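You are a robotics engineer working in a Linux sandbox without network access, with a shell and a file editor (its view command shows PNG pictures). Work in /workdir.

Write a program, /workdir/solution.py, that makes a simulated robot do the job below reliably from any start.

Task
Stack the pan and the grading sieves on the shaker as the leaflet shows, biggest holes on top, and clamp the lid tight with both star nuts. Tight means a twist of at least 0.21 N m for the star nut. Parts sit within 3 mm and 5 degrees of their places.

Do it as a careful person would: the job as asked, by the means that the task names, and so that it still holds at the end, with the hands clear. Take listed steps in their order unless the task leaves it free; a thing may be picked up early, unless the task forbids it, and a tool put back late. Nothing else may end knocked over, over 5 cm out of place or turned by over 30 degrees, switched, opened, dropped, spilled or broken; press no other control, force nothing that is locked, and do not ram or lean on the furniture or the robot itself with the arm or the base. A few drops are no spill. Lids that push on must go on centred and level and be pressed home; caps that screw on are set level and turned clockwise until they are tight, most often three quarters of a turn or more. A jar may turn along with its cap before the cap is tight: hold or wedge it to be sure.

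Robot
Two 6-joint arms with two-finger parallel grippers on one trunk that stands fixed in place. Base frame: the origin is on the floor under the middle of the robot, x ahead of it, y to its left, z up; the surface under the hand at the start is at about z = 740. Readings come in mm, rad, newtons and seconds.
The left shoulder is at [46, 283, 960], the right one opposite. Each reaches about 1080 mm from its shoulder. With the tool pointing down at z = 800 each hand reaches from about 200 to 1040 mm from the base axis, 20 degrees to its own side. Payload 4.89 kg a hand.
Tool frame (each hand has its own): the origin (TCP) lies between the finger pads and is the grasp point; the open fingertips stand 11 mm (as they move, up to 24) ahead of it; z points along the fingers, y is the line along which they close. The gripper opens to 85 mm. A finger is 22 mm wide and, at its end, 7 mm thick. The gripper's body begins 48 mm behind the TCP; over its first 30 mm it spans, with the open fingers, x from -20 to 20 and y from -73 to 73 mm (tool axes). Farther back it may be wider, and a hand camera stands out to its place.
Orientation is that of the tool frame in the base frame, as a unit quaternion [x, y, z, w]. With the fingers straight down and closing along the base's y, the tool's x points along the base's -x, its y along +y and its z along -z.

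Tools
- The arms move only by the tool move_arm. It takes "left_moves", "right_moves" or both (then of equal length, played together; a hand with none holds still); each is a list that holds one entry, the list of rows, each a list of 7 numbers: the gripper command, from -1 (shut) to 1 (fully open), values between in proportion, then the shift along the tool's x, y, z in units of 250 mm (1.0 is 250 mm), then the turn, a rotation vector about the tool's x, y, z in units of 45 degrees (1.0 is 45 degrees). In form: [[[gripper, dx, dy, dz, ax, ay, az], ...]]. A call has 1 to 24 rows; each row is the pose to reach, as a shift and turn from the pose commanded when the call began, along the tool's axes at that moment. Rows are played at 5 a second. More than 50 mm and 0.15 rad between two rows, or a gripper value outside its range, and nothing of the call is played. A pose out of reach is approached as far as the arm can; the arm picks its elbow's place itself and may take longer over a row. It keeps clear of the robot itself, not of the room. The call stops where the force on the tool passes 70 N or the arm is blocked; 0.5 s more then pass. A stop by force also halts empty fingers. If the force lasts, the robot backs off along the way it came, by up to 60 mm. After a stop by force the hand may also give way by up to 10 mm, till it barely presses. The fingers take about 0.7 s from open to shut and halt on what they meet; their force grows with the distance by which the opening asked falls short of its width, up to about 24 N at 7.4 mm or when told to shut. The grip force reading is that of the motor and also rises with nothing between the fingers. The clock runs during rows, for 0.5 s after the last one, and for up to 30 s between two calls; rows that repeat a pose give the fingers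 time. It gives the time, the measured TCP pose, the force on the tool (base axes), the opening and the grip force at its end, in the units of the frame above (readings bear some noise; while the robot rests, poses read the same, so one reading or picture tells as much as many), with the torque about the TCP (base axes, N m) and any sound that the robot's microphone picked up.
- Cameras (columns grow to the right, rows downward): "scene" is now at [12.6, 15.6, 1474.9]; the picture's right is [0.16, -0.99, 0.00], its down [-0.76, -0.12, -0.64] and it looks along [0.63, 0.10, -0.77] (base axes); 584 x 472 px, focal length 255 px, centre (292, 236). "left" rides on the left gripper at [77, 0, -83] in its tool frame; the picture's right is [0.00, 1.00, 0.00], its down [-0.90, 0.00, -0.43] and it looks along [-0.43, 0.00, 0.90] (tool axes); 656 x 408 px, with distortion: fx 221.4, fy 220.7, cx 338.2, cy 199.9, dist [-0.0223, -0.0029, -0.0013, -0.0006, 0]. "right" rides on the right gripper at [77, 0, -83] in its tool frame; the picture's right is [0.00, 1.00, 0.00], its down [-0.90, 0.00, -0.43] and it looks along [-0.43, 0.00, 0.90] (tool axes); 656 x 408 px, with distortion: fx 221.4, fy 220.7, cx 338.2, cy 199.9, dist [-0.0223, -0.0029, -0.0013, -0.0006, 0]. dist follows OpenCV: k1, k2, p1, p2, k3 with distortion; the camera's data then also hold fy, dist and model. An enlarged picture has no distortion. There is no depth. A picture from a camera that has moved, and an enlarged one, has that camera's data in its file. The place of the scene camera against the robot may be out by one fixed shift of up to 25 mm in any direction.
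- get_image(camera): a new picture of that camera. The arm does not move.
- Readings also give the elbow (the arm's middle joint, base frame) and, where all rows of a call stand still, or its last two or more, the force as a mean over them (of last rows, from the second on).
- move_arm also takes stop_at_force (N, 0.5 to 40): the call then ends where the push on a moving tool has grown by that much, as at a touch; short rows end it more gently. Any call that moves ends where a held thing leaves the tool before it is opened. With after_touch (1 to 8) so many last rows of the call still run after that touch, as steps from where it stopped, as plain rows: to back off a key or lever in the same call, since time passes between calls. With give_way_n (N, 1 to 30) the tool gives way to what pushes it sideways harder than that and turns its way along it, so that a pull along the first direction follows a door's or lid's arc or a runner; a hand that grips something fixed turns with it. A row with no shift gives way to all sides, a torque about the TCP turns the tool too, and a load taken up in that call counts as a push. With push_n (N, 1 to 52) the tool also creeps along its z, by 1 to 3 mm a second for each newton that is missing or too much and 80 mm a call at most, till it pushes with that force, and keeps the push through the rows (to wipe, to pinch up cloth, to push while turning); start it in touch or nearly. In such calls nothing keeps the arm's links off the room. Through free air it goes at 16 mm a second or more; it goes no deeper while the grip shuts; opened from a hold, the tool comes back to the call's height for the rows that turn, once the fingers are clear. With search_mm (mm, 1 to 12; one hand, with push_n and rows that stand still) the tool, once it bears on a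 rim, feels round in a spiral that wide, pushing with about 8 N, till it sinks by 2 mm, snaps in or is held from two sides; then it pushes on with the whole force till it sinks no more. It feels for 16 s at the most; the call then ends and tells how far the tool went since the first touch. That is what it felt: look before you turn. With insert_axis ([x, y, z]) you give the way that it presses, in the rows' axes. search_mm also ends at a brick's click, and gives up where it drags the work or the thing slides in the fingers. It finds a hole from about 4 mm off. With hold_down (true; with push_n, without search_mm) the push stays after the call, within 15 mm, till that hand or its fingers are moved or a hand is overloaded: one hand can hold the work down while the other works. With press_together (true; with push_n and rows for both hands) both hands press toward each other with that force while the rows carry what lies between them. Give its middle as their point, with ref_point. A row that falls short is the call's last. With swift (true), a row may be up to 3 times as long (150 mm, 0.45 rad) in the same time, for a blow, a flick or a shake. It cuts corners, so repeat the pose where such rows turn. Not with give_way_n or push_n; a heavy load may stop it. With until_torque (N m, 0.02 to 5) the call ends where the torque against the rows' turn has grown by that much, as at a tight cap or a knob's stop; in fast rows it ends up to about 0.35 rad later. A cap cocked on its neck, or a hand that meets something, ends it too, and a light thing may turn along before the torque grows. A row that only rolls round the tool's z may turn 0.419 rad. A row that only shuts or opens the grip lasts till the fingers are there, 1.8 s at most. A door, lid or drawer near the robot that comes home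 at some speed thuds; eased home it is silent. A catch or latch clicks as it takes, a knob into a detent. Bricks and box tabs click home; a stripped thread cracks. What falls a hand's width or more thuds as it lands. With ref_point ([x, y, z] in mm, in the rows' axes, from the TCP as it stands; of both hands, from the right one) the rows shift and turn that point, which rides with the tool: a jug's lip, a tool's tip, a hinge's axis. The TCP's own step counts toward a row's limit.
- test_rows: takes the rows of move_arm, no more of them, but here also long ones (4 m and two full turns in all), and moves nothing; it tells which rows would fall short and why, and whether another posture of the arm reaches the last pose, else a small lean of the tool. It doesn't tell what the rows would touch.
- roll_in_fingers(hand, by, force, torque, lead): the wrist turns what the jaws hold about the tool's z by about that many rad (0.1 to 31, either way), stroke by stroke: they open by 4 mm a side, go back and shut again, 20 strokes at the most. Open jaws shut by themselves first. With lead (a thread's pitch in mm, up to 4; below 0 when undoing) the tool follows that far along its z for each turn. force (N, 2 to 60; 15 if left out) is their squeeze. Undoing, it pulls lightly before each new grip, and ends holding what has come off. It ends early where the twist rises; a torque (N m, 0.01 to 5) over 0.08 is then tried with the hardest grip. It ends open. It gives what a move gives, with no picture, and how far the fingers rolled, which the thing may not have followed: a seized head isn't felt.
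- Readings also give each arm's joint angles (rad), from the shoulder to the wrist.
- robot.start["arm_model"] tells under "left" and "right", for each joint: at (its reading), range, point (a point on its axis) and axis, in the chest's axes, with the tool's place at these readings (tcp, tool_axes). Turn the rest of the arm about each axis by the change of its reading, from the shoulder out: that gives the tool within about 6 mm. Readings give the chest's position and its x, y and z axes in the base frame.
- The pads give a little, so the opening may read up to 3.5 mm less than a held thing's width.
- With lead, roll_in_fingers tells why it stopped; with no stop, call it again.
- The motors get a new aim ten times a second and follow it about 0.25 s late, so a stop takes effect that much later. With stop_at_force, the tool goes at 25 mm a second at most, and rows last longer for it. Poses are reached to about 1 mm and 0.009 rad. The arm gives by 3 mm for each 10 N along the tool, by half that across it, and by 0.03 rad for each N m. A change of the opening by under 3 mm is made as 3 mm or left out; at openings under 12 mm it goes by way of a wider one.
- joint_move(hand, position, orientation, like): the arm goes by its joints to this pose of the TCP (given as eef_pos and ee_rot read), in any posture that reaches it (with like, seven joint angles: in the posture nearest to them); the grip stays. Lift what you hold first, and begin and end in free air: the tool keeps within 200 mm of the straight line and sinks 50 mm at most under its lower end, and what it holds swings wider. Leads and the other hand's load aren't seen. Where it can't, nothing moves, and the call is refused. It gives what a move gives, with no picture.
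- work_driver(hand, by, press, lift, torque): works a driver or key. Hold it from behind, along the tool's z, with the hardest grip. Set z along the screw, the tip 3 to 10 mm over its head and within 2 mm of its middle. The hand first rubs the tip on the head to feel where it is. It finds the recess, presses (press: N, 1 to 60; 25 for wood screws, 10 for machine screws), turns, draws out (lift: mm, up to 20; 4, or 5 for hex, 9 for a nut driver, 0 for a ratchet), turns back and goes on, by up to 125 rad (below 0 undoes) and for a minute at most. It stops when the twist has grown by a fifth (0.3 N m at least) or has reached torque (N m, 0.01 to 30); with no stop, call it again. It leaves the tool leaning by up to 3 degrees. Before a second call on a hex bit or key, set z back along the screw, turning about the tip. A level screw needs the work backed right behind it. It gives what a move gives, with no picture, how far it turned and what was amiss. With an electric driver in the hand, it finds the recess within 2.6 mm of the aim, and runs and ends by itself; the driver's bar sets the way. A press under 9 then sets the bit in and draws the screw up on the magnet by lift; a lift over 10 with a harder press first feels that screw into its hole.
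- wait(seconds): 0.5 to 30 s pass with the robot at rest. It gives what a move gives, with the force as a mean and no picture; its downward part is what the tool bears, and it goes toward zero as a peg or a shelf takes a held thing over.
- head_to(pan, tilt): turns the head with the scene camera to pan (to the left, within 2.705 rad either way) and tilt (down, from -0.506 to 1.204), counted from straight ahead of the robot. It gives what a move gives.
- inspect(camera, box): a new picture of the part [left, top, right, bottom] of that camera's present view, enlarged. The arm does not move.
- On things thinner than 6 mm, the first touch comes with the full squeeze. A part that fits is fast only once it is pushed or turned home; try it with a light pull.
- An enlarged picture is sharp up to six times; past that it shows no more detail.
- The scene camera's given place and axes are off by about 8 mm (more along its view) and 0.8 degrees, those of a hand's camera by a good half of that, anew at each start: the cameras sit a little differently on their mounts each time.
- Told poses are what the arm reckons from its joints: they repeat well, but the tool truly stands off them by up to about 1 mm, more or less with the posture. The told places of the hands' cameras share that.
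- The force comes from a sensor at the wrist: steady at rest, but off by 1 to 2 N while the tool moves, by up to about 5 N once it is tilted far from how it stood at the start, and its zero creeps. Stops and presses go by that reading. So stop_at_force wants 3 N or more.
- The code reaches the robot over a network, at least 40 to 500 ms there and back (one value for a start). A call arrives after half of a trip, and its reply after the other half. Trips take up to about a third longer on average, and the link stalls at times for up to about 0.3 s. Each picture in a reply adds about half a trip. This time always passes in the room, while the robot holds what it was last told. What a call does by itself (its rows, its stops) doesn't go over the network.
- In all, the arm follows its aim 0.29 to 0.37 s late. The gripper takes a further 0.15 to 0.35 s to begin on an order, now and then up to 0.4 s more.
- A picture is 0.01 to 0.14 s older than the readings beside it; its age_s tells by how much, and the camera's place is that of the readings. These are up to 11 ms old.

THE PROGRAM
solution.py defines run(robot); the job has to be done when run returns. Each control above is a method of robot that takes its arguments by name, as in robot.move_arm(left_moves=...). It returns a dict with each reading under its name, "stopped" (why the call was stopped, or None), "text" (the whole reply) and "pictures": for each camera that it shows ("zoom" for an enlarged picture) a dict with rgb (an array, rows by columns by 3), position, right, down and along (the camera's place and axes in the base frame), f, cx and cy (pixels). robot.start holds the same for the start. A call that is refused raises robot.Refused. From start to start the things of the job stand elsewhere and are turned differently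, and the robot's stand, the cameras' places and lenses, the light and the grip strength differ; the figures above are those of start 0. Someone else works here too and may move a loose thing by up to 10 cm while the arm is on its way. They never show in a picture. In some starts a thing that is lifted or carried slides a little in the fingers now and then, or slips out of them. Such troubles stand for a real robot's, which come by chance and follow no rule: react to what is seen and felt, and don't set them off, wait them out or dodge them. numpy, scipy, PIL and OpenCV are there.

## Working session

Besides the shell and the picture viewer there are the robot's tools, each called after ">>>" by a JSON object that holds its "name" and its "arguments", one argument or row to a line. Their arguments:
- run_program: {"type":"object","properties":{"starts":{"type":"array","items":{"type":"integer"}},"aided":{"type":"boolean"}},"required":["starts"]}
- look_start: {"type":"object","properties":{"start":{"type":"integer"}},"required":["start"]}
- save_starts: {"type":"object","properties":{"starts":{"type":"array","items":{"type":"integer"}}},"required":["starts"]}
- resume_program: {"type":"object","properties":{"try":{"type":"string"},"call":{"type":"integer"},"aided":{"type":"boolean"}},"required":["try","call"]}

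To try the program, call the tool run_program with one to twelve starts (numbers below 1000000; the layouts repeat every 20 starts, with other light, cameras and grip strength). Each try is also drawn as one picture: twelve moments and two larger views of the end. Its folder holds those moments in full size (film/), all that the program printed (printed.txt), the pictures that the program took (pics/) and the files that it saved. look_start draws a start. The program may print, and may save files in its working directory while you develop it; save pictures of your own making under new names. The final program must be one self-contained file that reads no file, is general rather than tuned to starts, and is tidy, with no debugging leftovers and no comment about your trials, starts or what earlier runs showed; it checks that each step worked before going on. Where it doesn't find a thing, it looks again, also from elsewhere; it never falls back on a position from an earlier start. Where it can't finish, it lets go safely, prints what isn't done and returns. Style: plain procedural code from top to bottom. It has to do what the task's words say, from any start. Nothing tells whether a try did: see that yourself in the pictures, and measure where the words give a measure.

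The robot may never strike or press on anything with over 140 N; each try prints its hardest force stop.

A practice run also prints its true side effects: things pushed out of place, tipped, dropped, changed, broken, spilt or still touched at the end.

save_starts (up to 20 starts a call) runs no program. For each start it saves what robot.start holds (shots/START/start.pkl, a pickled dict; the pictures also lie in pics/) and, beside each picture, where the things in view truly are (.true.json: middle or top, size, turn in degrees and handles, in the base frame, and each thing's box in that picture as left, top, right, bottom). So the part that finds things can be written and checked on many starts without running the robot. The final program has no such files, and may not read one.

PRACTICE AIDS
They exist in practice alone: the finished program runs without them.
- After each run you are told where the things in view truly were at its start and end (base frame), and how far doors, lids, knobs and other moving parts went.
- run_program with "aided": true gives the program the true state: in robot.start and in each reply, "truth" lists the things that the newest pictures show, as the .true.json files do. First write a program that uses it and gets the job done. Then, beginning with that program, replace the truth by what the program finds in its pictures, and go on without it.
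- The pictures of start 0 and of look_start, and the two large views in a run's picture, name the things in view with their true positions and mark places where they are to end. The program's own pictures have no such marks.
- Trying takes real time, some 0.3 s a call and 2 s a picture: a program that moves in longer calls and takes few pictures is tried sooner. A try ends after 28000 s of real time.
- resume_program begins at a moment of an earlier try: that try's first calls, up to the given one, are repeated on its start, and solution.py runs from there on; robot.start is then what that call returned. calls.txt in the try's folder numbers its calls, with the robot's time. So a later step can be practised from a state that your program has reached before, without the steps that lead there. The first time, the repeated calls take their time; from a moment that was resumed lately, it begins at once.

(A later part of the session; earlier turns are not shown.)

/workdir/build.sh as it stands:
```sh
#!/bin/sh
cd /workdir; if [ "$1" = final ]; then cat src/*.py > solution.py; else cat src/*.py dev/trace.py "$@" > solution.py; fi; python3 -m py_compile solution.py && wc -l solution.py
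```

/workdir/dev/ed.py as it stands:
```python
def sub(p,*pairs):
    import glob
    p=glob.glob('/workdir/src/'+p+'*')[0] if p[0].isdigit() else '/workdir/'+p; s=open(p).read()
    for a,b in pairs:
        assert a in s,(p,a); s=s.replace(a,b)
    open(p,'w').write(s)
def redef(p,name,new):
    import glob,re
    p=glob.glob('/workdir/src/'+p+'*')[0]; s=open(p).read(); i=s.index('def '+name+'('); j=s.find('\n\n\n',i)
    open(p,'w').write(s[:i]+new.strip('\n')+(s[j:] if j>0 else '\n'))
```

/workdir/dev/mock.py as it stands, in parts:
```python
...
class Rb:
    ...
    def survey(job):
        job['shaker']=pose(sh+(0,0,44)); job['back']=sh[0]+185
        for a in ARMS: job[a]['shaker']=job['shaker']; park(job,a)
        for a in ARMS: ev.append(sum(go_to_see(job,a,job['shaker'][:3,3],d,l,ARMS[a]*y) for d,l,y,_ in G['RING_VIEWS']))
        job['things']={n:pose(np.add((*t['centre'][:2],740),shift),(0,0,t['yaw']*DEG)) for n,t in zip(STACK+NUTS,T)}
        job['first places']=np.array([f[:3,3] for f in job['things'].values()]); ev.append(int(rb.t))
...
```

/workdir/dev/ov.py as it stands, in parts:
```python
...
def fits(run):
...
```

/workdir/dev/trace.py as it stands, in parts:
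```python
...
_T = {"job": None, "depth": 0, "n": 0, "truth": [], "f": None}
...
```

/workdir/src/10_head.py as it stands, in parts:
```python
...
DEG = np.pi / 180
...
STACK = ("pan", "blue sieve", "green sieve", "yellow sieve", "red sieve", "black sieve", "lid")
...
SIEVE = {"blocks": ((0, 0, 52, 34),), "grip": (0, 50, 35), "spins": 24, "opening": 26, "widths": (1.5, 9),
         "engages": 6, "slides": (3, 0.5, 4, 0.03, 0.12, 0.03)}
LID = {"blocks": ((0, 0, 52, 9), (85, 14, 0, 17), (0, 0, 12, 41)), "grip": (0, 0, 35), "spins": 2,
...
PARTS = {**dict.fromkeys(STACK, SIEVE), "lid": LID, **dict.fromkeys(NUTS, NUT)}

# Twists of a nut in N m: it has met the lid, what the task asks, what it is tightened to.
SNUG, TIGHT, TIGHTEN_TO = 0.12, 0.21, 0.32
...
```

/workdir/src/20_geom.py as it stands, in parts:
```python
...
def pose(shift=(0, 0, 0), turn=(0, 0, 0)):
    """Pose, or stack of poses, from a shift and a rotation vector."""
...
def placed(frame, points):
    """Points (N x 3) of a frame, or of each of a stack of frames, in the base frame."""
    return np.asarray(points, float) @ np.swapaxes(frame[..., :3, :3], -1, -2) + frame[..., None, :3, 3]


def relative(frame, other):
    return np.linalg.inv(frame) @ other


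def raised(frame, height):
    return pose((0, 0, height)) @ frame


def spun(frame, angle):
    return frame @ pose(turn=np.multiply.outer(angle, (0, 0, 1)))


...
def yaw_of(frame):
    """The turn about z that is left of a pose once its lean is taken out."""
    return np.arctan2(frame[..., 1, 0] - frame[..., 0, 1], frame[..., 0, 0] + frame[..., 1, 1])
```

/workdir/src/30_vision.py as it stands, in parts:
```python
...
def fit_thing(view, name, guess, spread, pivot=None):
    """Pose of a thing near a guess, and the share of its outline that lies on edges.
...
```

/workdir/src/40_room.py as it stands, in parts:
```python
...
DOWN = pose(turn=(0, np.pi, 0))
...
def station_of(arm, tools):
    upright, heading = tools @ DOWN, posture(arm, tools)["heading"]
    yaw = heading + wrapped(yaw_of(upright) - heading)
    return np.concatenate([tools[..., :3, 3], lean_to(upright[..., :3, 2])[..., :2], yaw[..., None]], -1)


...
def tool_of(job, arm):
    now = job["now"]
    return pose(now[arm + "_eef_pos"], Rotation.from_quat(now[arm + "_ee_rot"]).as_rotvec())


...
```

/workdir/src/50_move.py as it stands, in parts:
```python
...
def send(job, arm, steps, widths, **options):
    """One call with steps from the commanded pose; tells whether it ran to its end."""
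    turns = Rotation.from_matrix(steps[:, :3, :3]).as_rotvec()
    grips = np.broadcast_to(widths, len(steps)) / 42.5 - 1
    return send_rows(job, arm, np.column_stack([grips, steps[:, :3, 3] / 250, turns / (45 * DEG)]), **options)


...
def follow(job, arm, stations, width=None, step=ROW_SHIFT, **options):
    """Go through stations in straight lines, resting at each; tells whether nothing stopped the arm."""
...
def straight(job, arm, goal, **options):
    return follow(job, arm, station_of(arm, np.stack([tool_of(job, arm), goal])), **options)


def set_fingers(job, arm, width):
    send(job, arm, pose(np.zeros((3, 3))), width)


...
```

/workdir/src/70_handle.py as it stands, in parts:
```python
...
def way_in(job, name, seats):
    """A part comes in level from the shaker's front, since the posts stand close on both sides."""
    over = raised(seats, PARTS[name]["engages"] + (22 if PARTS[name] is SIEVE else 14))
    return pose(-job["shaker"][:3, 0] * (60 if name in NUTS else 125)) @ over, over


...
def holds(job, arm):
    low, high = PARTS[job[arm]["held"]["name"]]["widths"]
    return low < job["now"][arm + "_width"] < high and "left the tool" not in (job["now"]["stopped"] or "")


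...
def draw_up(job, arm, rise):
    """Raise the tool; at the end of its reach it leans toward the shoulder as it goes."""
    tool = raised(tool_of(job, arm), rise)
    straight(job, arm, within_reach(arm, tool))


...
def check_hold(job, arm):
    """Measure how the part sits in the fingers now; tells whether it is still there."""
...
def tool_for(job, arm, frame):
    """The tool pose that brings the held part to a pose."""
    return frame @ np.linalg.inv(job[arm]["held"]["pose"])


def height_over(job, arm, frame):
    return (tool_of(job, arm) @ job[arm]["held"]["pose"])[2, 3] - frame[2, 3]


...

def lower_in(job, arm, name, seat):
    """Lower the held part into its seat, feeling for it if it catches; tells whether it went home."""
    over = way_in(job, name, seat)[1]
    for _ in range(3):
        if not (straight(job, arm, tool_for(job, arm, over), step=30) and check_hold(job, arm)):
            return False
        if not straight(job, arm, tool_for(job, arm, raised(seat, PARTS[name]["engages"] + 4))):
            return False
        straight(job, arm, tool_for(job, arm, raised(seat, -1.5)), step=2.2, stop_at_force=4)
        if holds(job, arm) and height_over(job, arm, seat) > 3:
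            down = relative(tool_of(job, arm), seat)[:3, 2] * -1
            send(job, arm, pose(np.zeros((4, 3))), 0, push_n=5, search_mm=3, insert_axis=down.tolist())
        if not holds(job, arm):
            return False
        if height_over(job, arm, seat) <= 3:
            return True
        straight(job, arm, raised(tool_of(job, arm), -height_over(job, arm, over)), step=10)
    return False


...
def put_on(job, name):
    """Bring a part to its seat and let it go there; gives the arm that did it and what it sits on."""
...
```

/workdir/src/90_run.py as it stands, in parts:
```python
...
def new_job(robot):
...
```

```bash
cd /workdir/dev; cat > evallid.py <<'E'
from ov import *
for d in [d for p in ('012','013') for d in sorted(glob.glob(f'/workdir/runs/{p}*'))]:
    run=d.split('/')[-1]; L={e['n']:e for e in map(json.loads,open(d+'/log.jsonl'))}; seen=set()
    for n,v,a,r in fits(run):
        if a[0]=='lid' and len(a)==4 and v.get('width',99)<33 and n not in seen:
            seen.add(n); t=[t for t in L[n]['r']['truth'] if t['name']=='clamp lid'][0]
            out=[]
            g=relative(v['tool'],a[1]); g[1,3]-=placed(g,[(0,0,25)])[0,1]
            for F,q in (r,fit_thing(v,'lid',v['tool']@g,np.array((3,0,3,.01,.1,.05)),a[3])):
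                h=relative(v['tool'],F); e=placed(h,[(0,0,20.5)])[0]-placed(np.linalg.inv(v['tool']),[t['centre']])[0]
                out+=[e,'y%.1f'%placed(h,[(0,0,25)])[0,1],'yaw%.1f'%(((yaw_of(F)/DEG-t['yaw'])+90)%180-90),'q%.2f |'%q]
            print(run,n,*out)
E
python3 evallid.py; grep -c "search\|text" ../runs/013*/trace.txt
```

```text
012_start1 155 [ 0.62 -0.17 -0.08] y-0.2 yaw0.4 q0.93 | [ 0.66 -0.   -0.02] y0.0 yaw0.4 q0.93 |
012_start1 157 [ 0.53 -0.48  0.84] y-0.4 yaw0.1 q0.87 | [ 0.56 -0.16  1.  ] y-0.0 yaw0.1 q0.81 |
012_start11 166 [ 0.6  -0.42  0.43] y0.1 yaw0.2 q0.86 | [ 0.6  -0.55  0.41] y-0.0 yaw0.2 q0.85 |
012_start11 168 [0.27 0.1  0.16] y0.1 yaw0.1 q0.84 | [0.27 0.02 0.22] y-0.0 yaw0.1 q0.86 |
012_start3 142 [-0.86  0.06 -0.44] y-0.0 yaw-0.0 q0.89 | [-0.84  0.11 -0.45] y0.0 yaw-0.0 q0.89 |
012_start3 144 [-0.65 -0.1  -0.64] y0.1 yaw-0.6 q0.84 | [-0.65 -0.18 -0.65] y0.0 yaw-0.6 q0.85 |
012_start4 145 [ 0.11 -0.98 -0.38] y-0.7 yaw-0.3 q0.93 | [ 0.38 -0.26  0.41] y0.2 yaw-0.3 q0.80 |
012_start4 147 [ 0.65 -1.16  0.49] y-0.5 yaw-0.5 q0.84 | [ 0.64 -0.74  0.74] y0.0 yaw-0.5 q0.84 |
013_start10 186 [ 0.6  -0.54  0.67] y-0.3 yaw-0.0 q0.83 | [ 0.51 -0.21  0.4 ] y0.0 yaw0.0 q0.76 |
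013_start10 188 [ 0.27 -0.34  0.69] y-0.4 yaw0.1 q0.90 | [ 0.07  0.06 -0.06] y0.1 yaw-0.2 q0.83 |
013_start12 139 [-0.73 -0.74 -0.2 ] y-0.6 yaw-0.4 q0.86 | [-0.69 -0.18  0.29] y0.1 yaw-0.2 q0.73 |
013_start12 141 [-1.68 -0.17 -0.15] y-0.4 yaw-0.3 q0.70 | [-0.55  0.3  -0.06] y0.1 yaw-0.4 q0.63 |
013_start13 159 [-0.17 -0.71  1.22] y-0.3 yaw-0.1 q0.86 | [-0.22 -0.45  0.99] y0.0 yaw-0.1 q0.82 |
013_start13 161 [-0.38 -0.92  1.07] y-0.4 yaw-0.1 q0.88 | [-0.61 -0.53  0.52] y0.0 yaw-0.2 q0.81 |
013_start14 144 [-0.19  0.56  0.06] y0.3 yaw-0.0 q0.85 | [-0.14  0.22  0.35] y-0.1 yaw-0.0 q0.74 |
013_start14 146 [0.33 0.1  0.16] y0.3 yaw-0.0 q0.91 | [ 0.34 -0.18  0.28] y-0.1 yaw-0.1 q0.86 |
013_start2 144 [-0.34  0.28 -0.23] y-0.0 yaw0.3 q0.87 | [-0.34  0.3  -0.22] y0.0 yaw0.3 q0.89 |
013_start2 146 [ 0.8   0.15 -0.14] y-0.1 yaw-0.3 q0.80 | [ 0.85  0.18 -0.01] y-0.0 yaw-0.3 q0.81 |
013_start3 141 [-0.31 -0.4  -0.43] y0.0 yaw0.5 q0.88 | [-0.31 -0.38 -0.42] y0.0 yaw0.5 q0.89 |
013_start3 143 [-0.15 -0.24 -0.65] y0.1 yaw-0.0 q0.83 | [-0.13 -0.32 -0.67] y-0.0 yaw-0.0 q0.83 |
013_start4 139 [-0.46 -0.34  0.46] y-0.1 yaw-0.3 q0.88 | [-0.42 -0.19  0.56] y0.0 yaw-0.3 q0.90 |
013_start4 141 [-0.04 -1.08  0.58] y-0.4 yaw-0.1 q0.87 | [-0.04 -0.75  0.66] y0.0 yaw-0.0 q0.77 |
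013_start6 158 [ 0.81  0.1  -0.82] y0.6 yaw0.5 q0.80 | [ 0.92 -0.45 -0.61] y-0.1 yaw0.8 q0.71 |
013_start6 160 [ 1.02 -0.14 -0.16] y0.3 yaw0.8 q0.85 | [ 1.03 -0.48 -0.07] y-0.1 yaw0.7 q0.84 |
013_start8 143 [-1.09 -0.36 -0.21] y-0.0 yaw0.2 q0.86 | [-1.09 -0.33 -0.21] y0.0 yaw0.2 q0.85 |
013_start8 145 [-0.48 -0.43  0.37] y0.1 yaw0.2 q0.82 | [-0.53 -0.51  0.27] y0.0 yaw0.2 q0.85 |
013_start9 142 [ 0.34 -0.57  0.91] y-0.6 yaw0.2 q0.84 | [0.06 0.02 0.01] y0.1 yaw-0.1 q0.73 |
013_start9 144 [ 0.45 -0.83 -0.28] y-0.7 yaw-0.4 q0.83 | [ 0.49 -0.14 -0.14] y0.1 yaw-0.6 q0.77 |
../runs/013_start10/trace.txt:0
../runs/013_start12/trace.txt:1
../runs/013_start13/trace.txt:0
../runs/013_start14/trace.txt:0
../runs/013_start2/trace.txt:0
../runs/013_start3/trace.txt:0
../runs/013_start4/trace.txt:0
../runs/013_start5/trace.txt:0
../runs/013_start6/trace.txt:0
../runs/013_start7/trace.txt:7
../runs/013_start8/trace.txt:0
../runs/013_start9/trace.txt:1
```

```bash
cd /workdir/dev; python3 - <<'E'
from ed import *
sub('10',('"slides": (3, 0.5, 4, 0.03, 0.12, 0.03)}','"slides": (3, 0, 4, 0.02, 0.12, 0)}'))
redef('70','lower_in','''
def press_home(job, arm, seat):
    """Lower the held part slowly into its seat, and feel for the seat if it catches on the way."""
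    straight(job, arm, tool_for(job, arm, raised(seat, -1)), step=1.2, stop_at_force=3)
    if holds(job, arm) and height_over(job, arm, seat) > HOME:
        down = -relative(tool_of(job, arm), seat)[:3, 2]
        send(job, arm, pose(np.zeros((4, 3))), 0, push_n=5, search_mm=3, insert_axis=down.tolist())


def lower_in(job, arm, name, seat):
    """Bring the held part over its seat and into it; tells whether it went home."""
    over = way_in(job, name, seat)[1]
    for _ in range(3):
        if not (straight(job, arm, tool_for(job, arm, over), step=30) and check_hold(job, arm)):
            return False
        if not straight(job, arm, tool_for(job, arm, raised(seat, PARTS[name]["engages"] + 4))):
            return False
        press_home(job, arm, seat)
        if not holds(job, arm):
            return False
        if height_over(job, arm, seat) <= 2.5:
            return True
        straight(job, arm, raised(tool_of(job, arm), -height_over(job, arm, over)), step=10)
    return False
''')
sub('10',('# Twists of a nut','HOME = 1.5\n\n# Twists of a nut'))
E
cat > x_cycle.py <<'E'

def _stack(job):
    sh = job["shaker"][:2, 3]
    T = [t for t in job["now"].get("truth") or [] if t["name"] in ("catch pan", "grading sieve") and np.linalg.norm(t["centre"][:2] - sh) < 40]
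    return sorted([(*t["centre"], t["yaw"], t["tilt"]) for t in T], key=lambda s: s[2])
def _cycles(job, arm, name, count, f):
    rng = np.random.default_rng(int(abs(job["shaker"][0, 3]) * 1000))
    tool = tool_of(job, arm); sh = job[arm]["shaker"]; lev = STACK.index(name)
    seat = spun(pose(sh[:3, 3] + (0, 0, 28 * lev)), yaw_of(tool @ DOWN)); nominal = raised(seat, 35) @ DOWN
    side = np.sign(relative(nominal, tool)[1, 3]); nominal = nominal @ pose((0, 50 * side, 0))
    for k in range(count):
        rec = {"lev": lev, "d": float(rng.choice([0, 0.7, 1.4])), "v": int(rng.integers(2))}
        def note(key): rec[key] = (_stack(job), job["now"][arm + "_ft_force"], job["now"]["stopped"], _T["n"], job["now"][arm + "_eef_pos"], job["now"][arm + "_ft_torque"], float((tool_of(job, arm) - nominal)[2, 3]))
        straight(job, arm, nominal); note("start")
        send(job, arm, pose(np.zeros((1, 3))), 0); note("close")
        dz = (tool_of(job, arm) - nominal)[2, 3]
        job[arm]["held"] = {"name": name, "pose": relative(raised(nominal, dz), seat)}
        a = rng.uniform(0, 7); aim = pose(rec["d"] * np.array([np.cos(a), np.sin(a), 0])) @ seat
        follow(job, arm, station_of(arm, np.stack([tool_of(job, arm), raised(nominal, 10), tool_for(job, arm, raised(aim, 10))])), step=6); note("lift")
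        straight(job, arm, tool_for(job, arm, raised(aim, -1)), step=1.2, stop_at_force=3); note("down")
        rec["h"] = float(height_over(job, arm, seat))
        if rec["h"] > 1.5 or (rec["v"] and lev == 0):
            down = -relative(tool_of(job, arm), seat)[:3, 2]
            send(job, arm, pose(np.zeros((4, 3))), 0, push_n=5, search_mm=3, insert_axis=down.tolist()); note("search")
            rec["h2"] = float(height_over(job, arm, seat))
        job[arm]["held"] = None
        set_fingers(job, arm, 22); note("open")
        f.write(_json.dumps(rec, default=lambda o: o.tolist()) + "\n"); f.flush()
        S = _stack(job)
        if any(abs(s[2] - 801 - 28 * i) > 1 or s[4] > 1 for i, s in enumerate(S)):
            print("bad", lev, k, rec["d"], rec["v"], S[0], S[-1])
            if len(S) == lev + 1: return False
    draw_up(job, arm, 45)
    return True
def _run(robot):
    job = new_job(robot); survey(job); f = open("cycles.jsonl", "w")
    for name, count in zip(STACK, (25, 0, 0, 10, 0, 15)):
        arm, _ = put_on(job, name)
        if count and not _cycles(job, arm, name, count, f): return
        job["done"].append(name); del job["things"][name]
E
cd ..; ./build.sh dev/x_cycle.py
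```

```text
1412 solution.py
```

>>> {"name": "run_program", "arguments": {
  "starts": [15,16,17,18,19,20,22,26,5,7],
  "aided": true
}}

```text
start 15: the program ran to its end; ended at 1029 s after 389 calls; force stops 0; side effects: grade sieve is still touched; picture: runs/015_start15/film.png
truly, at the start (base frame, mm): catch pan middle [526.0, -464.0, 757.0], turned 50.0 degrees; grading sieve middle [545.0, 253.0, 757.0], turned 88.0 degrees; grading sieve middle [580.0, -218.0, 757.0], turned 99.0 degrees; grading sieve middle [625.0, 420.0, 757.0], turned 90.0 degrees; grading sieve middle [826.0, -302.0, 757.0], turned 21.0 degrees; grading sieve middle [876.0, -94.0, 757.0], turned 117.0 degrees; clamp lid middle [743.0, 240.0, 760.0], turned -1.0 degrees; star nut middle [524.0, -26.0, 750.0], turned 140.0 degrees; star nut middle [752.0, -169.0, 750.0], turned 127.0 degrees
truly, at the end (base frame, mm): catch pan middle [661.0, -21.0, 807.0], turned 116.0 degrees; grading sieve middle [671.0, -8.0, 838.0], turned 44.0 degrees; grading sieve middle [669.0, -10.0, 866.0], turned 134.0 degrees; grading sieve middle [667.0, -12.0, 894.0], turned 69.0 degrees; grading sieve middle [666.0, -14.0, 922.0], turned 16.0 degrees; grading sieve middle [665.0, -16.0, 950.0], turned 114.0 degrees; clamp lid middle [743.0, 240.0, 760.0], turned -1.0 degrees; star nut middle [524.0, -26.0, 750.0], turned 140.0 degrees; star nut middle [752.0, -169.0, 750.0], turned 127.0 degrees
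bad 5 10 0.7 0 (661.0, -21.0, 807.0, 116.0, 8) (665.0, -16.0, 950.0, 114.0, 5)
real 3115 s, cpu 28 s

start 16: the program ran to its end; ended at 616 s after 249 calls; force stops 0; side effects: none; picture: runs/015_start16/film.png
truly, at the start (base frame, mm): catch pan middle [532.0, -294.0, 757.0], turned -141.0 degrees; grading sieve middle [731.0, 161.0, 757.0], turned -13.0 degrees; grading sieve middle [432.0, -47.0, 757.0], turned -9.0 degrees; grading sieve middle [440.0, 263.0, 757.0], turned 17.0 degrees; grading sieve middle [692.0, -343.0, 757.0], turned 136.0 degrees; grading sieve middle [483.0, 99.0, 757.0], turned -22.0 degrees; clamp lid middle [720.0, 328.0, 760.0], turned -4.0 degrees; star nut middle [702.0, -224.0, 750.0], turned -119.0 degrees; star nut middle [806.0, -105.0, 750.0], turned 119.0 degrees
truly, at the end (base frame, mm): catch pan middle [620.0, -61.0, 801.0], turned -82.0 degrees; grading sieve middle [620.0, -69.0, 833.0], turned 14.0 degrees; grading sieve middle [619.0, -61.0, 860.0], turned 22.0 degrees; grading sieve middle [618.0, -48.0, 888.0], turned -30.0 degrees; grading sieve middle [692.0, -343.0, 757.0], turned 136.0 degrees; grading sieve middle [483.0, 99.0, 757.0], turned -22.0 degrees; clamp lid middle [720.0, 328.0, 760.0], turned -4.0 degrees; star nut middle [702.0, -224.0, 750.0], turned -119.0 degrees; star nut middle [806.0, -105.0, 750.0], turned 119.0 degrees
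bad 3 0 0.7 1 (620.0, -61.0, 801.0, -82.0, 0) (618.0, -48.0, 888.0, -30.0, 9)
real 1286 s, cpu 24 s

start 17: the program ran to its end; ended at 872 s after 405 calls; force stops 0; side effects: none; picture: runs/015_start17/film.png
truly, at the start (base frame, mm): catch pan middle [420.0, -290.0, 757.0], turned -86.0 degrees; grading sieve middle [728.0, 231.0, 757.0], turned 40.0 degrees; grading sieve middle [424.0, -89.0, 757.0], turned -121.0 degrees; grading sieve middle [533.0, 415.0, 757.0], turned -174.0 degrees; grading sieve middle [623.0, -307.0, 757.0], turned -155.0 degrees; grading sieve middle [537.0, 229.0, 757.0], turned 30.0 degrees; clamp lid middle [710.0, 408.0, 760.0], turned -31.0 degrees; star nut middle [805.0, 29.0, 750.0], turned 68.0 degrees; star nut middle [760.0, -69.0, 750.0], turned -26.0 degrees
truly, at the end (base frame, mm): catch pan middle [620.0, 39.0, 801.0], turned -41.0 degrees; grading sieve middle [621.0, 38.0, 829.0], turned 59.0 degrees; grading sieve middle [621.0, 38.0, 857.0], turned -84.0 degrees; grading sieve middle [621.0, 39.0, 885.0], turned 123.0 degrees; grading sieve middle [621.0, 39.0, 913.0], turned -142.0 degrees; grading sieve middle [622.0, 38.0, 941.0], turned 63.0 degrees; clamp lid middle [710.0, 408.0, 760.0], turned -31.0 degrees; star nut middle [805.0, 29.0, 750.0], turned 68.0 degrees; star nut middle [760.0, -69.0, 750.0], turned -26.0 degrees
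real 2034 s, cpu 28 s

start 18: the program ran to its end; ended at 132 s after 62 calls; force stops 0; side effects: none; picture: runs/015_start18/film.png
truly, at the start (base frame, mm): catch pan middle [684.0, -277.0, 757.0], turned -82.0 degrees; grading sieve middle [784.0, 294.0, 757.0], turned 90.0 degrees; grading sieve middle [545.0, -124.0, 757.0], turned -13.0 degrees; grading sieve middle [600.0, 469.0, 757.0], turned -169.0 degrees; grading sieve middle [831.0, -172.0, 757.0], turned -117.0 degrees; grading sieve middle [552.0, 212.0, 757.0], turned 46.0 degrees; clamp lid middle [810.0, 456.0, 760.0], turned -154.0 degrees; star nut middle [860.0, -30.0, 750.0], turned 0.0 degrees; star nut middle [598.0, 33.0, 750.0], turned -53.0 degrees
truly, at the end (base frame, mm): catch pan middle [723.0, 91.0, 805.0], turned -18.0 degrees; grading sieve middle [784.0, 294.0, 757.0], turned 90.0 degrees; grading sieve middle [545.0, -124.0, 757.0], turned -13.0 degrees; grading sieve middle [600.0, 469.0, 757.0], turned -169.0 degrees; grading sieve middle [831.0, -172.0, 757.0], turned -117.0 degrees; grading sieve middle [552.0, 212.0, 757.0], turned 46.0 degrees; clamp lid middle [810.0, 456.0, 760.0], turned -154.0 degrees; star nut middle [860.0, -30.0, 750.0], turned 0.0 degrees; star nut middle [598.0, 33.0, 750.0], turned -53.0 degrees; leaflet middle [1047.0, 347.0, 873.0], turned -88.0 degrees
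bad 0 1 1.4 1 (723.0, 91.0, 805.0, -18.0, 5) (723.0, 91.0, 805.0, -18.0, 5)
real 213 s, cpu 17 s

start 19: the program ran to its end; ended at 819 s after 353 calls; force stops 1, the hardest at 76 N; side effects: grade sieve is still touched; picture: runs/015_start19/film.png
truly, at the start (base frame, mm): catch pan middle [673.0, -327.0, 757.0], turned -94.0 degrees; grading sieve middle [700.0, 219.0, 757.0], turned 171.0 degrees; grading sieve middle [820.0, 3.0, 757.0], turned -144.0 degrees; grading sieve middle [460.0, 461.0, 757.0], turned -99.0 degrees; grading sieve middle [357.0, -130.0, 757.0], turned -70.0 degrees; grading sieve middle [392.0, 172.0, 757.0], turned -51.0 degrees; clamp lid middle [728.0, 398.0, 760.0], turned 167.0 degrees; star nut middle [427.0, 24.0, 750.0], turned -22.0 degrees; star nut middle [520.0, -163.0, 750.0], turned -139.0 degrees
truly, at the end (base frame, mm): catch pan middle [621.0, 43.0, 809.0], turned -12.0 degrees; grading sieve middle [623.0, 48.0, 837.0], turned 159.0 degrees; grading sieve middle [623.0, 44.0, 872.0], turned -136.0 degrees; grading sieve middle [624.0, 39.0, 900.0], turned -145.0 degrees; grading sieve middle [624.0, 34.0, 927.0], turned -102.0 degrees; grading sieve middle [624.0, 28.0, 955.0], turned -11.0 degrees; clamp lid middle [728.0, 398.0, 760.0], turned 167.0 degrees; star nut middle [427.0, 24.0, 750.0], turned -22.0 degrees; star nut middle [520.0, -163.0, 750.0], turned -139.0 degrees
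bad 5 1 0.7 0 (621.0, 43.0, 809.0, -12.0, 9) (624.0, 28.0, 955.0, -11.0, 12)
real 2109 s, cpu 31 s

start 20: the program ran to its end; ended at 1009 s after 407 calls; force stops 0; side effects: none; picture: runs/015_start20/film.png
truly, at the start (base frame, mm): catch pan middle [525.0, -284.0, 757.0], turned 66.0 degrees; grading sieve middle [818.0, 119.0, 757.0], turned 83.0 degrees; grading sieve middle [563.0, -63.0, 757.0], turned 108.0 degrees; grading sieve middle [378.0, 386.0, 757.0], turned 173.0 degrees; grading sieve middle [732.0, -218.0, 757.0], turned 21.0 degrees; grading sieve middle [506.0, 179.0, 757.0], turned 75.0 degrees; clamp lid middle [723.0, 331.0, 760.0], turned -17.0 degrees; star nut middle [809.0, -45.0, 750.0], turned -9.0 degrees; star nut middle [827.0, 9.0, 750.0], turned -97.0 degrees
truly, at the end (base frame, mm): catch pan middle [671.0, 90.0, 801.0], turned 135.0 degrees; grading sieve middle [672.0, 89.0, 829.0], turned -21.0 degrees; grading sieve middle [671.0, 89.0, 857.0], turned 132.0 degrees; grading sieve middle [670.0, 89.0, 885.0], turned 103.0 degrees; grading sieve middle [671.0, 89.0, 913.0], turned 17.0 degrees; grading sieve middle [670.0, 90.0, 941.0], turned 62.0 degrees; clamp lid middle [723.0, 331.0, 760.0], turned -17.0 degrees; star nut middle [809.0, -45.0, 750.0], turned -9.0 degrees; star nut middle [827.0, 9.0, 750.0], turned -97.0 degrees
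real 3051 s, cpu 29 s

start 22: the program ran to its end; ended at 1523 s after 590 calls; force stops 0; side effects: none; picture: runs/015_start22/film.png
truly, at the start (base frame, mm): catch pan middle [606.0, -312.0, 757.0], turned -173.0 degrees; grading sieve middle [902.0, 135.0, 757.0], turned -131.0 degrees; grading sieve middle [816.0, -169.0, 757.0], turned 73.0 degrees; grading sieve middle [614.0, 317.0, 757.0], turned -155.0 degrees; grading sieve middle [897.0, -331.0, 757.0], turned 74.0 degrees; grading sieve middle [580.0, 175.0, 757.0], turned 174.0 degrees; clamp lid middle [839.0, 457.0, 760.0], turned -140.0 degrees; star nut middle [764.0, 226.0, 750.0], turned 123.0 degrees; star nut middle [609.0, 81.0, 750.0], turned 85.0 degrees
truly, at the end (base frame, mm): catch pan middle [770.0, 40.0, 801.0], turned -159.0 degrees; grading sieve middle [770.0, 40.0, 829.0], turned -86.0 degrees; grading sieve middle [770.0, 41.0, 857.0], turned 41.0 degrees; grading sieve middle [770.0, 41.0, 885.0], turned 175.0 degrees; grading sieve middle [769.0, 41.0, 913.0], turned 131.0 degrees; grading sieve middle [768.0, 40.0, 941.0], turned 141.0 degrees; clamp lid middle [839.0, 457.0, 760.0], turned -140.0 degrees; star nut middle [764.0, 226.0, 750.0], turned 123.0 degrees; star nut middle [609.0, 81.0, 750.0], turned 85.0 degrees
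real 4419 s, cpu 48 s

start 26: the program ran to its end; ended at 609 s after 260 calls; force stops 0; side effects: grade sieve is still touched; picture: runs/015_start26/film.png
truly, at the start (base frame, mm): catch pan middle [480.0, -463.0, 757.0], turned -91.0 degrees; grading sieve middle [472.0, -63.0, 757.0], turned 77.0 degrees; grading sieve middle [494.0, -209.0, 757.0], turned -161.0 degrees; grading sieve middle [631.0, 327.0, 757.0], turned 174.0 degrees; grading sieve middle [802.0, -396.0, 757.0], turned 67.0 degrees; grading sieve middle [508.0, 84.0, 757.0], turned -82.0 degrees; clamp lid middle [772.0, 171.0, 760.0], turned 79.0 degrees; star nut middle [797.0, -277.0, 750.0], turned -1.0 degrees; star nut middle [625.0, -309.0, 750.0], turned 128.0 degrees
truly, at the end (base frame, mm): catch pan middle [670.0, -62.0, 804.0], turned -25.0 degrees; grading sieve middle [663.0, -58.0, 837.0], turned 57.0 degrees; grading sieve middle [704.0, -58.0, 862.0], turned -144.0 degrees; grading sieve middle [677.0, -65.0, 888.0], turned 139.0 degrees; grading sieve middle [802.0, -396.0, 757.0], turned 67.0 degrees; grading sieve middle [508.0, 84.0, 757.0], turned -82.0 degrees; clamp lid middle [772.0, 171.0, 760.0], turned 79.0 degrees; star nut middle [797.0, -277.0, 750.0], turned -1.0 degrees; star nut middle [625.0, -309.0, 750.0], turned 128.0 degrees
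bad 3 0 1.4 0 (670.0, -62.0, 804.0, -25.0, 4) (677.0, -65.0, 888.0, 139.0, 5)
real 1233 s, cpu 25 s

start 5: the program ran to its end; ended at 1153 s after 438 calls; force stops 0; side effects: none; picture: runs/015_start5/film.png
truly, at the start (base frame, mm): catch pan middle [523.0, -321.0, 757.0], turned 167.0 degrees; grading sieve middle [819.0, 61.0, 757.0], turned 155.0 degrees; grading sieve middle [479.0, -36.0, 757.0], turned -147.0 degrees; grading sieve middle [413.0, 343.0, 757.0], turned 166.0 degrees; grading sieve middle [682.0, -398.0, 757.0], turned -10.0 degrees; grading sieve middle [514.0, 183.0, 757.0], turned -71.0 degrees; clamp lid middle [704.0, 369.0, 760.0], turned 18.0 degrees; star nut middle [746.0, -121.0, 750.0], turned 139.0 degrees; star nut middle [817.0, -68.0, 750.0], turned 54.0 degrees
truly, at the end (base frame, mm): catch pan middle [670.0, 40.0, 801.0], turned -154.0 degrees; grading sieve middle [670.0, 39.0, 829.0], turned -179.0 degrees; grading sieve middle [670.0, 38.0, 857.0], turned -171.0 degrees; grading sieve middle [670.0, 38.0, 885.0], turned 80.0 degrees; grading sieve middle [670.0, 37.0, 913.0], turned 34.0 degrees; grading sieve middle [670.0, 37.0, 941.0], turned -73.0 degrees; clamp lid middle [704.0, 369.0, 760.0], turned 18.0 degrees; star nut middle [746.0, -121.0, 750.0], turned 139.0 degrees; star nut middle [817.0, -68.0, 750.0], turned 54.0 degrees
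real 3787 s, cpu 34 s

start 7: the program ran to its end; ended at 930 s after 339 calls; force stops 0; side effects: grade sieve is still touched; picture: runs/015_start7/film.png
truly, at the start (base frame, mm): catch pan middle [550.0, -326.0, 757.0], turned -99.0 degrees; grading sieve middle [778.0, 208.0, 757.0], turned 83.0 degrees; grading sieve middle [568.0, -181.0, 757.0], turned -62.0 degrees; grading sieve middle [435.0, 418.0, 757.0], turned 42.0 degrees; grading sieve middle [784.0, -323.0, 757.0], turned -169.0 degrees; grading sieve middle [478.0, 6.0, 757.0], turned -4.0 degrees; clamp lid middle [591.0, 242.0, 760.0], turned 102.0 degrees; star nut middle [797.0, 50.0, 750.0], turned -107.0 degrees; star nut middle [779.0, -168.0, 750.0], turned -54.0 degrees
truly, at the end (base frame, mm): catch pan middle [670.0, 38.0, 804.0], turned -18.0 degrees; grading sieve middle [671.0, 40.0, 832.0], turned 118.0 degrees; grading sieve middle [672.0, 42.0, 860.0], turned -16.0 degrees; grading sieve middle [672.0, 46.0, 891.0], turned -12.0 degrees; grading sieve middle [673.0, 46.0, 919.0], turned -170.0 degrees; grading sieve middle [673.0, 45.0, 947.0], turned -4.0 degrees; clamp lid middle [591.0, 242.0, 760.0], turned 102.0 degrees; star nut middle [797.0, 50.0, 750.0], turned -107.0 degrees; star nut middle [779.0, -168.0, 750.0], turned -54.0 degrees
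bad 5 0 1.4 0 (670.0, 38.0, 804.0, -18.0, 4) (673.0, 45.0, 947.0, -4.0, 1)
real 2191 s, cpu 30 s
```

```bash
cd /workdir; cat > dev/cyc3.py <<'E'
import json,sys,glob,numpy as np,collections
np.set_printoptions(precision=1,suppress=True,linewidth=250)
C=collections.defaultdict(lambda:[0,0,0,0])
for d in sorted(glob.glob(f'/workdir/runs/{sys.argv[1]}*')):
    R=[json.loads(l) for l in open(d+'/cycles.jsonl')]
    for k,r in enumerate(R):
        ok=lambda S:all(abs(s[2]-801-28*i)<=1 and s[4]<=1 for i,s in enumerate(S))
        if not ok(r['start'][0]): print(d[-11:],k,'bad already at start',r['start'][3]); continue
        c=C[r['lev'],r['d'],r['v'] if r['lev']==0 else 0]; c[0]+=1; c[1]+=r['h']>1.5; c[2]+=r['down'][0][-1][2]-801-28*r['lev']>2; c[3]+=not ok(r['open'][0])
        if not ok(r['open'][0]):
            print(d[-11:],k,r['lev'],r['d'],r['v'],r['h'],r.get('h2'))
            for key in ('start','close','lift','down','search','open'):
                if key in r: S,F,st,n,tcp,T,z=r[key]; print('   ',key,n,np.array(S[0]),np.array(S[-1]),np.array(F),T,'%.1f'%z,(st or '')[20:90])
for k in sorted(C): print(k,'n, h>1.5, true>2, bad',C[k])
E
python3 dev/cyc3.py 015
```

```text
015_start15 45 5 0.7 0 3.649882205660674 4.196051113455724
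    start 384 [671. -10. 801. 116.   0.] [671. -11. 941. 113.   0.] [-0.1  0.   0.4] [0.0, 0.0, 0.04] 0.4 
    close 385 [671. -10. 801. 116.   0.] [671. -11. 942. 113.   0.] [ 0.5 -0.4  0.1] [-0.03, 0.1, 0.0] 0.3 
    lift 386 [671. -10. 801. 116.   0.] [670. -12. 951. 113.   0.] [-0.1 -0.5 -1.3] [0.04, 0.03, 0.04] 9.9 
    down 387 [671. -10. 801. 116.   0.] [670. -11. 945. 113.   0.] [-0.3 -0.2 -1.2] [0.02, 0.02, 0.03] 4.0 ght hand): the force on the tool changed by as much as was asked; the 
    search 388 [661. -21. 807. 116.   8.] [669.  -8. 950. 115.   1.] [-2.2 -2.6  6.3] [0.01, -0.32, -0.07] 4.4 
    open 389 [661. -21. 807. 116.   8.] [665. -16. 950. 114.   5.] [-1.2 -1.   0. ] [0.12, -0.13, 0.03] 4.4 
015_start16 25 3 0.7 1 2.960740777081355 0.11766682775987647
    start 244 [ 620.  -61.  801. -105.    0.] [620. -60. 885. -29.   0.] [-0.3 -0.8  0.8] [0.1, -0.02, 0.02] -0.3 
    close 245 [ 620.  -61.  801. -105.    0.] [620. -60. 885. -28.   0.] [ 0.  -0.2  0.8] [0.02, -0.03, 0.04] -0.2 
    lift 246 [ 620.  -61.  801. -105.    0.] [620. -59. 895. -28.   0.] [ 0.3 -0.1 -1.1] [0.01, 0.1, 0.0] 9.8 
    down 247 [ 620.  -61.  801. -105.    0.] [621. -59. 889. -29.   1.] [-0.3 -0.5  0.2] [0.02, 0.03, -0.02] 2.7 ft hand): the force on the tool changed by as much as was asked; the c
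    search 248 [620. -61. 801. -82.   0.] [619. -52. 890. -30.   4.] [-0.6  1.3  5.2] [-0.08, -0.19, 0.01] -2.3 
    open 249 [620. -61. 801. -82.   0.] [618. -48. 888. -30.   9.] [-0.4 -0.2  0.3] [0.02, -0.05, 0.0] -2.4 
015_start18 1 0 1.4 1 5.880367029583454 3.9254694043576137
    start 57 [720.  90. 801. -18.   0.] [720.  90. 801. -18.   0.] [-1.   0.7 -0.1] [-0.1, -0.15, 0.0] -0.2 
    close 58 [720.  90. 802. -18.   0.] [720.  90. 802. -18.   0.] [-3.9 -1.2  0.1] [-0.07, -0.26, -0.04] -0.4 
    lift 59 [723.  92. 811. -18.   1.] [723.  92. 811. -18.   1.] [-0.6  0.7 -1. ] [-0.12, -0.03, 0.01] 10.0 
    down 60 [723.  91. 807. -18.   0.] [723.  91. 807. -18.   0.] [-2.2 -0.2  0.4] [-0.01, -0.18, 0.02] 5.4 ght hand): the force on the tool changed by as much as was asked; the 
    search 61 [726.  93. 806. -18.   4.] [726.  93. 806. -18.   4.] [-2.8 -0.4  0.8] [0.03, -0.26, 0.01] -0.1 ght hand): it sank and bears again, or is held from two sides; the com
    open 62 [723.  91. 805. -18.   5.] [723.  91. 805. -18.   5.] [-1.1  0.1 -0.1] [-0.01, -0.16, -0.01] -1.1 
015_start19 36 5 0.7 0 3.229649841403102 11.987696313479887
    start 348 [620.  40. 801. -13.   0.] [620.  41. 941. -24.   0.] [ 0.3 -1.3 -0.3] [0.17, 0.04, -0.02] -0.1 
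    close 349 [620.  40. 801. -13.   0.] [619.  41. 942. -24.   0.] [ 0.  -1.1 -0.2] [0.16, 0.04, -0.03] -0.1 
    lift 350 [620.  40. 801. -13.   0.] [621.  40. 951. -24.   0.] [ 0.3 -0.6 -1.4] [0.06, -0.01, -0.01] 9.9 
    down 351 [620.  40. 801. -13.   0.] [621.  41. 945. -24.   0.] [ 0.1 -0.9 -1.2] [0.11, -0.05, 0.0] 3.2 ft hand): the force on the tool changed by as much as was asked; the c
    search 352 [621.  44. 812. -14.  12.] [624.  41. 957. -22.   7.] [-0.3 -2.3  7.1] [0.48, 0.16, 0.03] 12.1 ft hand): the force on the tool passed its limit at 76 N (the readings
    open 353 [621.  43. 809. -12.   9.] [624.  28. 955. -11.  12.] [ 0.1 -1.5  1.7] [0.11, 0.0, 0.03] 13.9 
015_start26 25 3 1.4 0 5.442542310194426 4.555685828306309
    start 255 [670. -59. 801. -25.   0.] [670. -60. 885. 147.   0.] [-0.1 -0.6 -0.1] [0.08, -0.03, 0.02] -0.4 
    close 256 [670. -59. 801. -25.   0.] [670. -60. 885. 148.   0.] [-0.4 -0.5 -0.3] [0.02, -0.04, 0.01] -0.3 
    lift 257 [670. -59. 801. -25.   0.] [670. -58. 890. 146.   0.] [-0.1 -0.7 -1.6] [0.08, 0.03, -0.01] 9.6 
    down 258 [670. -59. 801. -25.   0.] [671. -58. 886. 146.   0.] [ 0.2 -0.6  0.3] [0.11, 0.08, 0.0] 5.1 ft hand): the force on the tool changed by as much as was asked; the c
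    search 259 [670. -62. 805. -25.   4.] [670. -61. 889. 141.   2.] [ 0.  -2.5  0. ] [0.08, -0.05, -0.11] 3.0 ft hand): it sank and bears again, or is held from two sides; the comm
    open 260 [670. -62. 804. -25.   4.] [677. -65. 888. 139.   5.] [ 0.3 -1.  -0.4] [0.15, -0.02, 0.0] 3.1 
/015_start7 35 5 1.4 0 4.612965395530637 0.1034409953560953
    start 334 [670.  39. 801. -20.   0.] [671.  41. 941.  -3.   0.] [-0.1  0.4  0.6] [-0.06, -0.05, -0.02] 0.3 
    close 335 [670.  39. 801. -20.   0.] [671.  41. 941.  -4.   0.] [0.5 0.3 0.1] [-0.04, 0.03, -0.03] 0.5 
    lift 336 [670.  39. 801. -20.   0.] [671.  42. 952.  -4.   1.] [ 0.  -0.1 -1.1] [-0.01, -0.1, -0.03] 10.4 
    down 337 [670.  39. 801. -20.   0.] [671.  42. 946.  -4.   1.] [-0.3 -1.   0. ] [0.02, -0.05, 0.02] 4.9 ght hand): the force on the tool changed by as much as was asked; the 
    search 338 [670.  38. 804. -18.   4.] [674.  45. 947.  -4.   1.] [-2.1  2.1  4.4] [0.03, 0.09, -0.08] 0.1 
    open 339 [670.  38. 804. -18.   4.] [673.  45. 947.  -4.   1.] [-0.4 -0.3  1.2] [-0.01, -0.09, -0.01] 0.2 
(0, 0.0, 0) n, h>1.5, true>2, bad [28, 3, 3, 0]
(0, 0.0, 1) n, h>1.5, true>2, bad [36, 5, 5, 0]
(0, 0.7, 0) n, h>1.5, true>2, bad [36, 14, 14, 0]
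(0, 0.7, 1) n, h>1.5, true>2, bad [28, 12, 8, 0]
(0, 1.4, 0) n, h>1.5, true>2, bad [50, 40, 39, 0]
(0, 1.4, 1) n, h>1.5, true>2, bad [49, 43, 42, 1]
(3, 0.0, 0) n, h>1.5, true>2, bad [16, 2, 2, 0]
(3, 0.7, 0) n, h>1.5, true>2, bad [25, 2, 2, 1]
(3, 1.4, 0) n, h>1.5, true>2, bad [31, 14, 12, 1]
(5, 0.0, 0) n, h>1.5, true>2, bad [17, 0, 0, 0]
(5, 0.7, 0) n, h>1.5, true>2, bad [24, 6, 6, 2]
(5, 1.4, 0) n, h>1.5, true>2, bad [33, 12, 12, 1]
```

```bash
cd /workdir; python3 - <<'E'
import json,glob,numpy as np,collections
H=collections.defaultdict(list)
for d in sorted(glob.glob('runs/015*')):
    for r in map(json.loads,open(d+'/cycles.jsonl')):
        H[r['lev']>0,int(r['down'][0][-1][2]-801-28*r['lev']),bool(r['down'][2])].append(r['h'])
for k in sorted(H): print(k,len(H[k]),np.percentile(H[k],[0,10,50,90,100]).round(1))
E
for k in lid "first nut"; do echo $k; for d in runs/013*/; do sed -n "/> put_on ( $k/,/ put_on ( $k) ->/p" $d/trace.txt | grep -E "height_over|stopped" | sed 's/.*-> //; s/.*! stopped.*/STOP/' | tr -d '\n'; echo -n " | "; done; echo; done; grep -h -A1 "height_over" runs/015*/trace.txt | grep -c sits; grep -h "sits_right" runs/015*/trace.txt | grep -c False
```

```text
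(False, 0, False) 4 [-0.1 -0.1 -0.   0.2  0.3]
(False, 0, True) 8 [-0.2 -0.2 -0.   0.2  0.2]
(False, 1, False) 31 [-0.4 -0.1  0.1  0.3  0.5]
(False, 1, True) 67 [-0.2 -0.1  0.2  0.6  1.3]
(False, 2, True) 6 [1.5 1.5 1.7 1.9 2. ]
(False, 3, True) 11 [1.9 2.3 2.6 3.2 3.3]
(False, 4, True) 41 [2.6 3.  3.6 3.9 4.1]
(False, 5, True) 52 [3.9 4.  4.3 4.9 9. ]
(False, 6, True) 7 [4.7 4.9 5.1 5.6 5.9]
(True, 0, False) 5 [-0.3 -0.3 -0.   0.1  0.1]
(True, 0, True) 11 [-0.3 -0.1 -0.   0.2  0.2]
(True, 1, False) 27 [-0.3 -0.2  0.1  0.3  0.4]
(True, 1, True) 69 [-0.4 -0.1  0.1  0.5  6.1]
(True, 3, True) 7 [2.4 2.5 2.7 2.8 2.9]
(True, 4, True) 20 [2.6 2.7 3.5 3.8 4. ]
(True, 5, True) 6 [3.9 4.  4.3 4.7 4.7]
(True, 6, True) 1 [5.2 5.2 5.2 5.2 5.2]
lid
STOPSTOPSTOPSTOP0.48  0.48   | STOP24.69  STOP 240.9 #144  ! text ["left joints allow a turn about the tool's z of: [1.745, -4.189]", 'the left tool went since the first touch: [0.4, -0.5, -22.5]', 'stopped in row 4 (left hand): it sank and bears again, or is held from two sides; the commanded pose is now the measured one']1.16   | STOP0.42  0.42   | STOP0.25  0.25   | STOP0.54  0.54   | STOP0.50  0.50   | STOP0.80  0.80   |  | STOP0.08  0.08   |  | STOP0.68  0.68   | STOP0.87  0.87   | 
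first nut
STOP0.33  0.33   | STOP0.41  0.41   | STOPSTOP0.33  0.33   | STOP0.38  0.38   | STOP0.21  0.21   | STOP0.88  0.88   | STOP0.74  0.74   |  | STOP0.52  0.52   |  | STOP0.21  0.21   | STOP0.42  0.42   | 
0
2
```

```bash
cd /workdir; for d in runs/015*/; do grep -B7 -A12 "sits_right.*False" $d/trace.txt | cut -c1-190 | sed "s#^#$(basename $d) #"; done; grep -E "put_on|find_fallen|set_aside|> search|left the" runs/015_start22/trace.txt | cut -c1-120
```

```text
015_start5  791.8 #303  fit_thing (red sieve) -> (<[669.2  40.4 925. ] y60.3 t0.4> 0.84) TRUE [669.0, 40.0] [924.0, 959.0] y51.0 t1 
015_start5  791.8 #303  check_hold ( right) -> True <[ 0.5 50.  37.8] y-135.0 t0.0> 
015_start5  794.2 #305  ! stopped stopped in row 6 (right hand): the force on the tool changed by as much as was asked; the 
015_start5  796.1 #305  height_over ( right <[669.8  39.7 896.6] y60.0 t0.0>) -> 6.08  
015_start5  796.1 #306  ! text ["right joints allow a turn about the tool's z of: [1.222, -4.712]", 'the right tool went since the first touch: [-2.6, -0.2, -3.2]']
015_start5  814.4 #306  height_over ( right <[669.8  39.7 896.6] y60.0 t0.0>) -> -2.72  
015_start5  818.7 #309  fit_thing (red sieve) -> (<[667.1  38.5 897.7] y59.2 t0.3> 0.82) TRUE [667.0, 38.0] [896.0, 930.0] y50.0 t0 
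015_start5  818.7 #309  sits_right ( right red sieve <[669.8  39.7 896.6] y60.0 t0.0>) -> False  
015_start5  818.7 #309  best_grasp ( red sieve) -> (right <[618.6  26.4 932.6] y-75.8 t0.3>)  
015_start5  821.2 #310  travel ( right <[ 618.6   26.4 1002.6] y-75.8 t0.3> 26) -> True  
015_start5  821.2 #311  assign () -> (red sieve) [('red sieve', 0.7)] 
015_start5  821.2 #312  fit_thing (red sieve) -> (<[667.3  38.6 898. ] y59.2 t0.3> 0.79) TRUE [667.0, 38.0] [896.0, 930.0] y50.0 t0 
015_start5  821.2 #312  locate ( right red sieve) -> True  
015_start5  821.2 #312  best_grasp ( red sieve) -> (right <[618.7  26.5 932.9] y-75.8 t0.3>)  
015_start5  831.2 #316  take ( right red sieve <[618.7  26.5 932.9] y-75.8 t0.3>) -> True z 1003.0 F [0.0, 0.5, -0.5] T -0.04 w 3.6 17.3 
015_start5  833.2 #317  travel ( right <[496.5  26.6 959.6] y-75.0 t0.0>) -> True  
015_start5  833.2 #318  fit_thing (red sieve) -> (<[544.8  39.4 922.7] y60.4 t0.3> 0.86) TRUE [545.0, 39.0] [922.0, 956.0] y53.0 t0 
015_start5  833.2 #318  check_hold ( right) -> True <[ 0.5 50.  36. ] y-135.0 t0.1> 
015_start5  836.4 #320  fit_thing (red sieve) -> (<[669.6  39.7 924.7] y60.0 t0.2> 0.86) TRUE [670.0, 39.0] [924.0, 959.0] y52.0 t0 
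015_start5  836.4 #320  check_hold ( right) -> True <[ 0.5 50.  36. ] y-135.0 t0.1> 
015_start5  838.7 #322  ! stopped stopped in row 9 (right hand): the force on the tool changed by as much as was asked; the 
015_start5  841.3 #322  height_over ( right <[669.8  39.7 896.6] y60.0 t0.0>) -> 2.78  
015_start5  841.3 #323  ! text ["right joints allow a turn about the tool's z of: [1.222, -4.712]", 'the right tool went since the first touch: [-0.8, -2.7, -3.1]']
015_start5  859.0 #323  height_over ( right <[669.8  39.7 896.6] y60.0 t0.0>) -> -2.87  
015_start5  863.5 #326  fit_thing (red sieve) -> (<[669.1  36.5 897.5] y59.3 t0.3> 0.81) TRUE [669.0, 36.0] [896.0, 930.0] y51.0 t0 
015_start5  863.5 #326  sits_right ( right red sieve <[669.8  39.7 896.6] y60.0 t0.0>) -> False  
015_start5  863.5 #326  best_grasp ( red sieve) -> (right <[620.5  24.4 932.4] y-75.7 t0.3>)  
015_start5  866.1 #327  travel ( right <[ 620.5   24.4 1002.4] y-75.7 t0.3> 26) -> True  
015_start5  866.1 #328  assign () -> (red sieve) [('red sieve', 0.69)] 
015_start5  866.1 #329  fit_thing (red sieve) -> (<[668.9  36.6 897.7] y59.2 t0.3> 0.80) TRUE [669.0, 36.0] [896.0, 930.0] y51.0 t0 
015_start5  866.1 #329  locate ( right red sieve) -> True  
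015_start5  866.1 #329  best_grasp ( red sieve) -> (right <[620.3  24.5 932.6] y-75.8 t0.3>)  
015_start5  875.9 #333  take ( right red sieve <[620.3  24.5 932.6] y-75.8 t0.3>) -> True z 1002.3 F [0.0, 1.1, -0.6] T -0.04 w 3.6 17.6 
015_start5  877.9 #334  travel ( right <[496.5  26.6 959.6] y-75.0 t0.0>) -> True  
015_start5  877.9 #335  fit_thing (red sieve) -> (<[545.3  40.5 924.1] y59.8 t0.5> 0.84) TRUE [545.0, 40.0] [923.0, 958.0] y53.0 t0 
015_start5  877.9 #335  check_hold ( right) -> True <[ 0.7 50.  35.2] y-135.0 t0.2> 
015_start5  881.0 #337  fit_thing (red sieve) -> (<[670.3  39.  924.9] y59.9 t0.3> 0.86) TRUE [670.0, 39.0] [924.0, 958.0] y53.0 t0 
015_start5  881.0 #337  check_hold ( right) -> True <[ 0.7 49.9 35.1] y-135.0 t0.3> 
  63.2 #33 > put_on ( pan)
  97.3 #49 put_on ( pan) -> (right stack)  cpu 2.5
 510.6 #195 > put_on ( blue sieve)
 544.2 #212 put_on ( blue sieve) -> (left stack)  cpu 2.5
 544.2 #212 > put_on ( green sieve)
 641.7 #240  > set_aside ( right)
 653.0 #246  set_aside ( right) -> None  
 661.9 #253  ! stopped stopped in row 5 (right hand): the held thing left the tool; the commanded pose is now the
 663.5 #253  > find_fallen ( right)
 667.0 #257  find_fallen ( right) -> None  
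 679.6 #265  ! stopped stopped in row 5 (right hand): the held thing left the tool; the commanded pose is now the
 681.2 #265  > find_fallen ( right)
 685.0 #269  find_fallen ( right) -> None  
 757.2 #296  > set_aside ( right)
 768.6 #302  set_aside ( right) -> None  
 846.9 #329  > set_aside ( right)
 858.5 #335  set_aside ( right) -> None  
 947.6 #362  > set_aside ( right)
 958.7 #368  set_aside ( right) -> None  
1027.2 #396 put_on ( green sieve) -> (right stack)  cpu 18.1
1027.2 #396 > put_on ( yellow sieve)
1055.3 #412 put_on ( yellow sieve) -> (right stack)  cpu 2.2
1221.6 #467 > put_on ( red sieve)
1232.6 #474  ! stopped stopped in row 5 (right hand): the held thing left the tool; the commanded pose is now the
1234.2 #474  > find_fallen ( right)
1237.7 #478  find_fallen ( right) -> None  cpu 1.4
1266.3 #494 put_on ( red sieve) -> (right stack)  cpu 4.6
1266.3 #494 > put_on ( black sieve)
1293.7 #510 put_on ( black sieve) -> (right stack)  cpu 2.4
```

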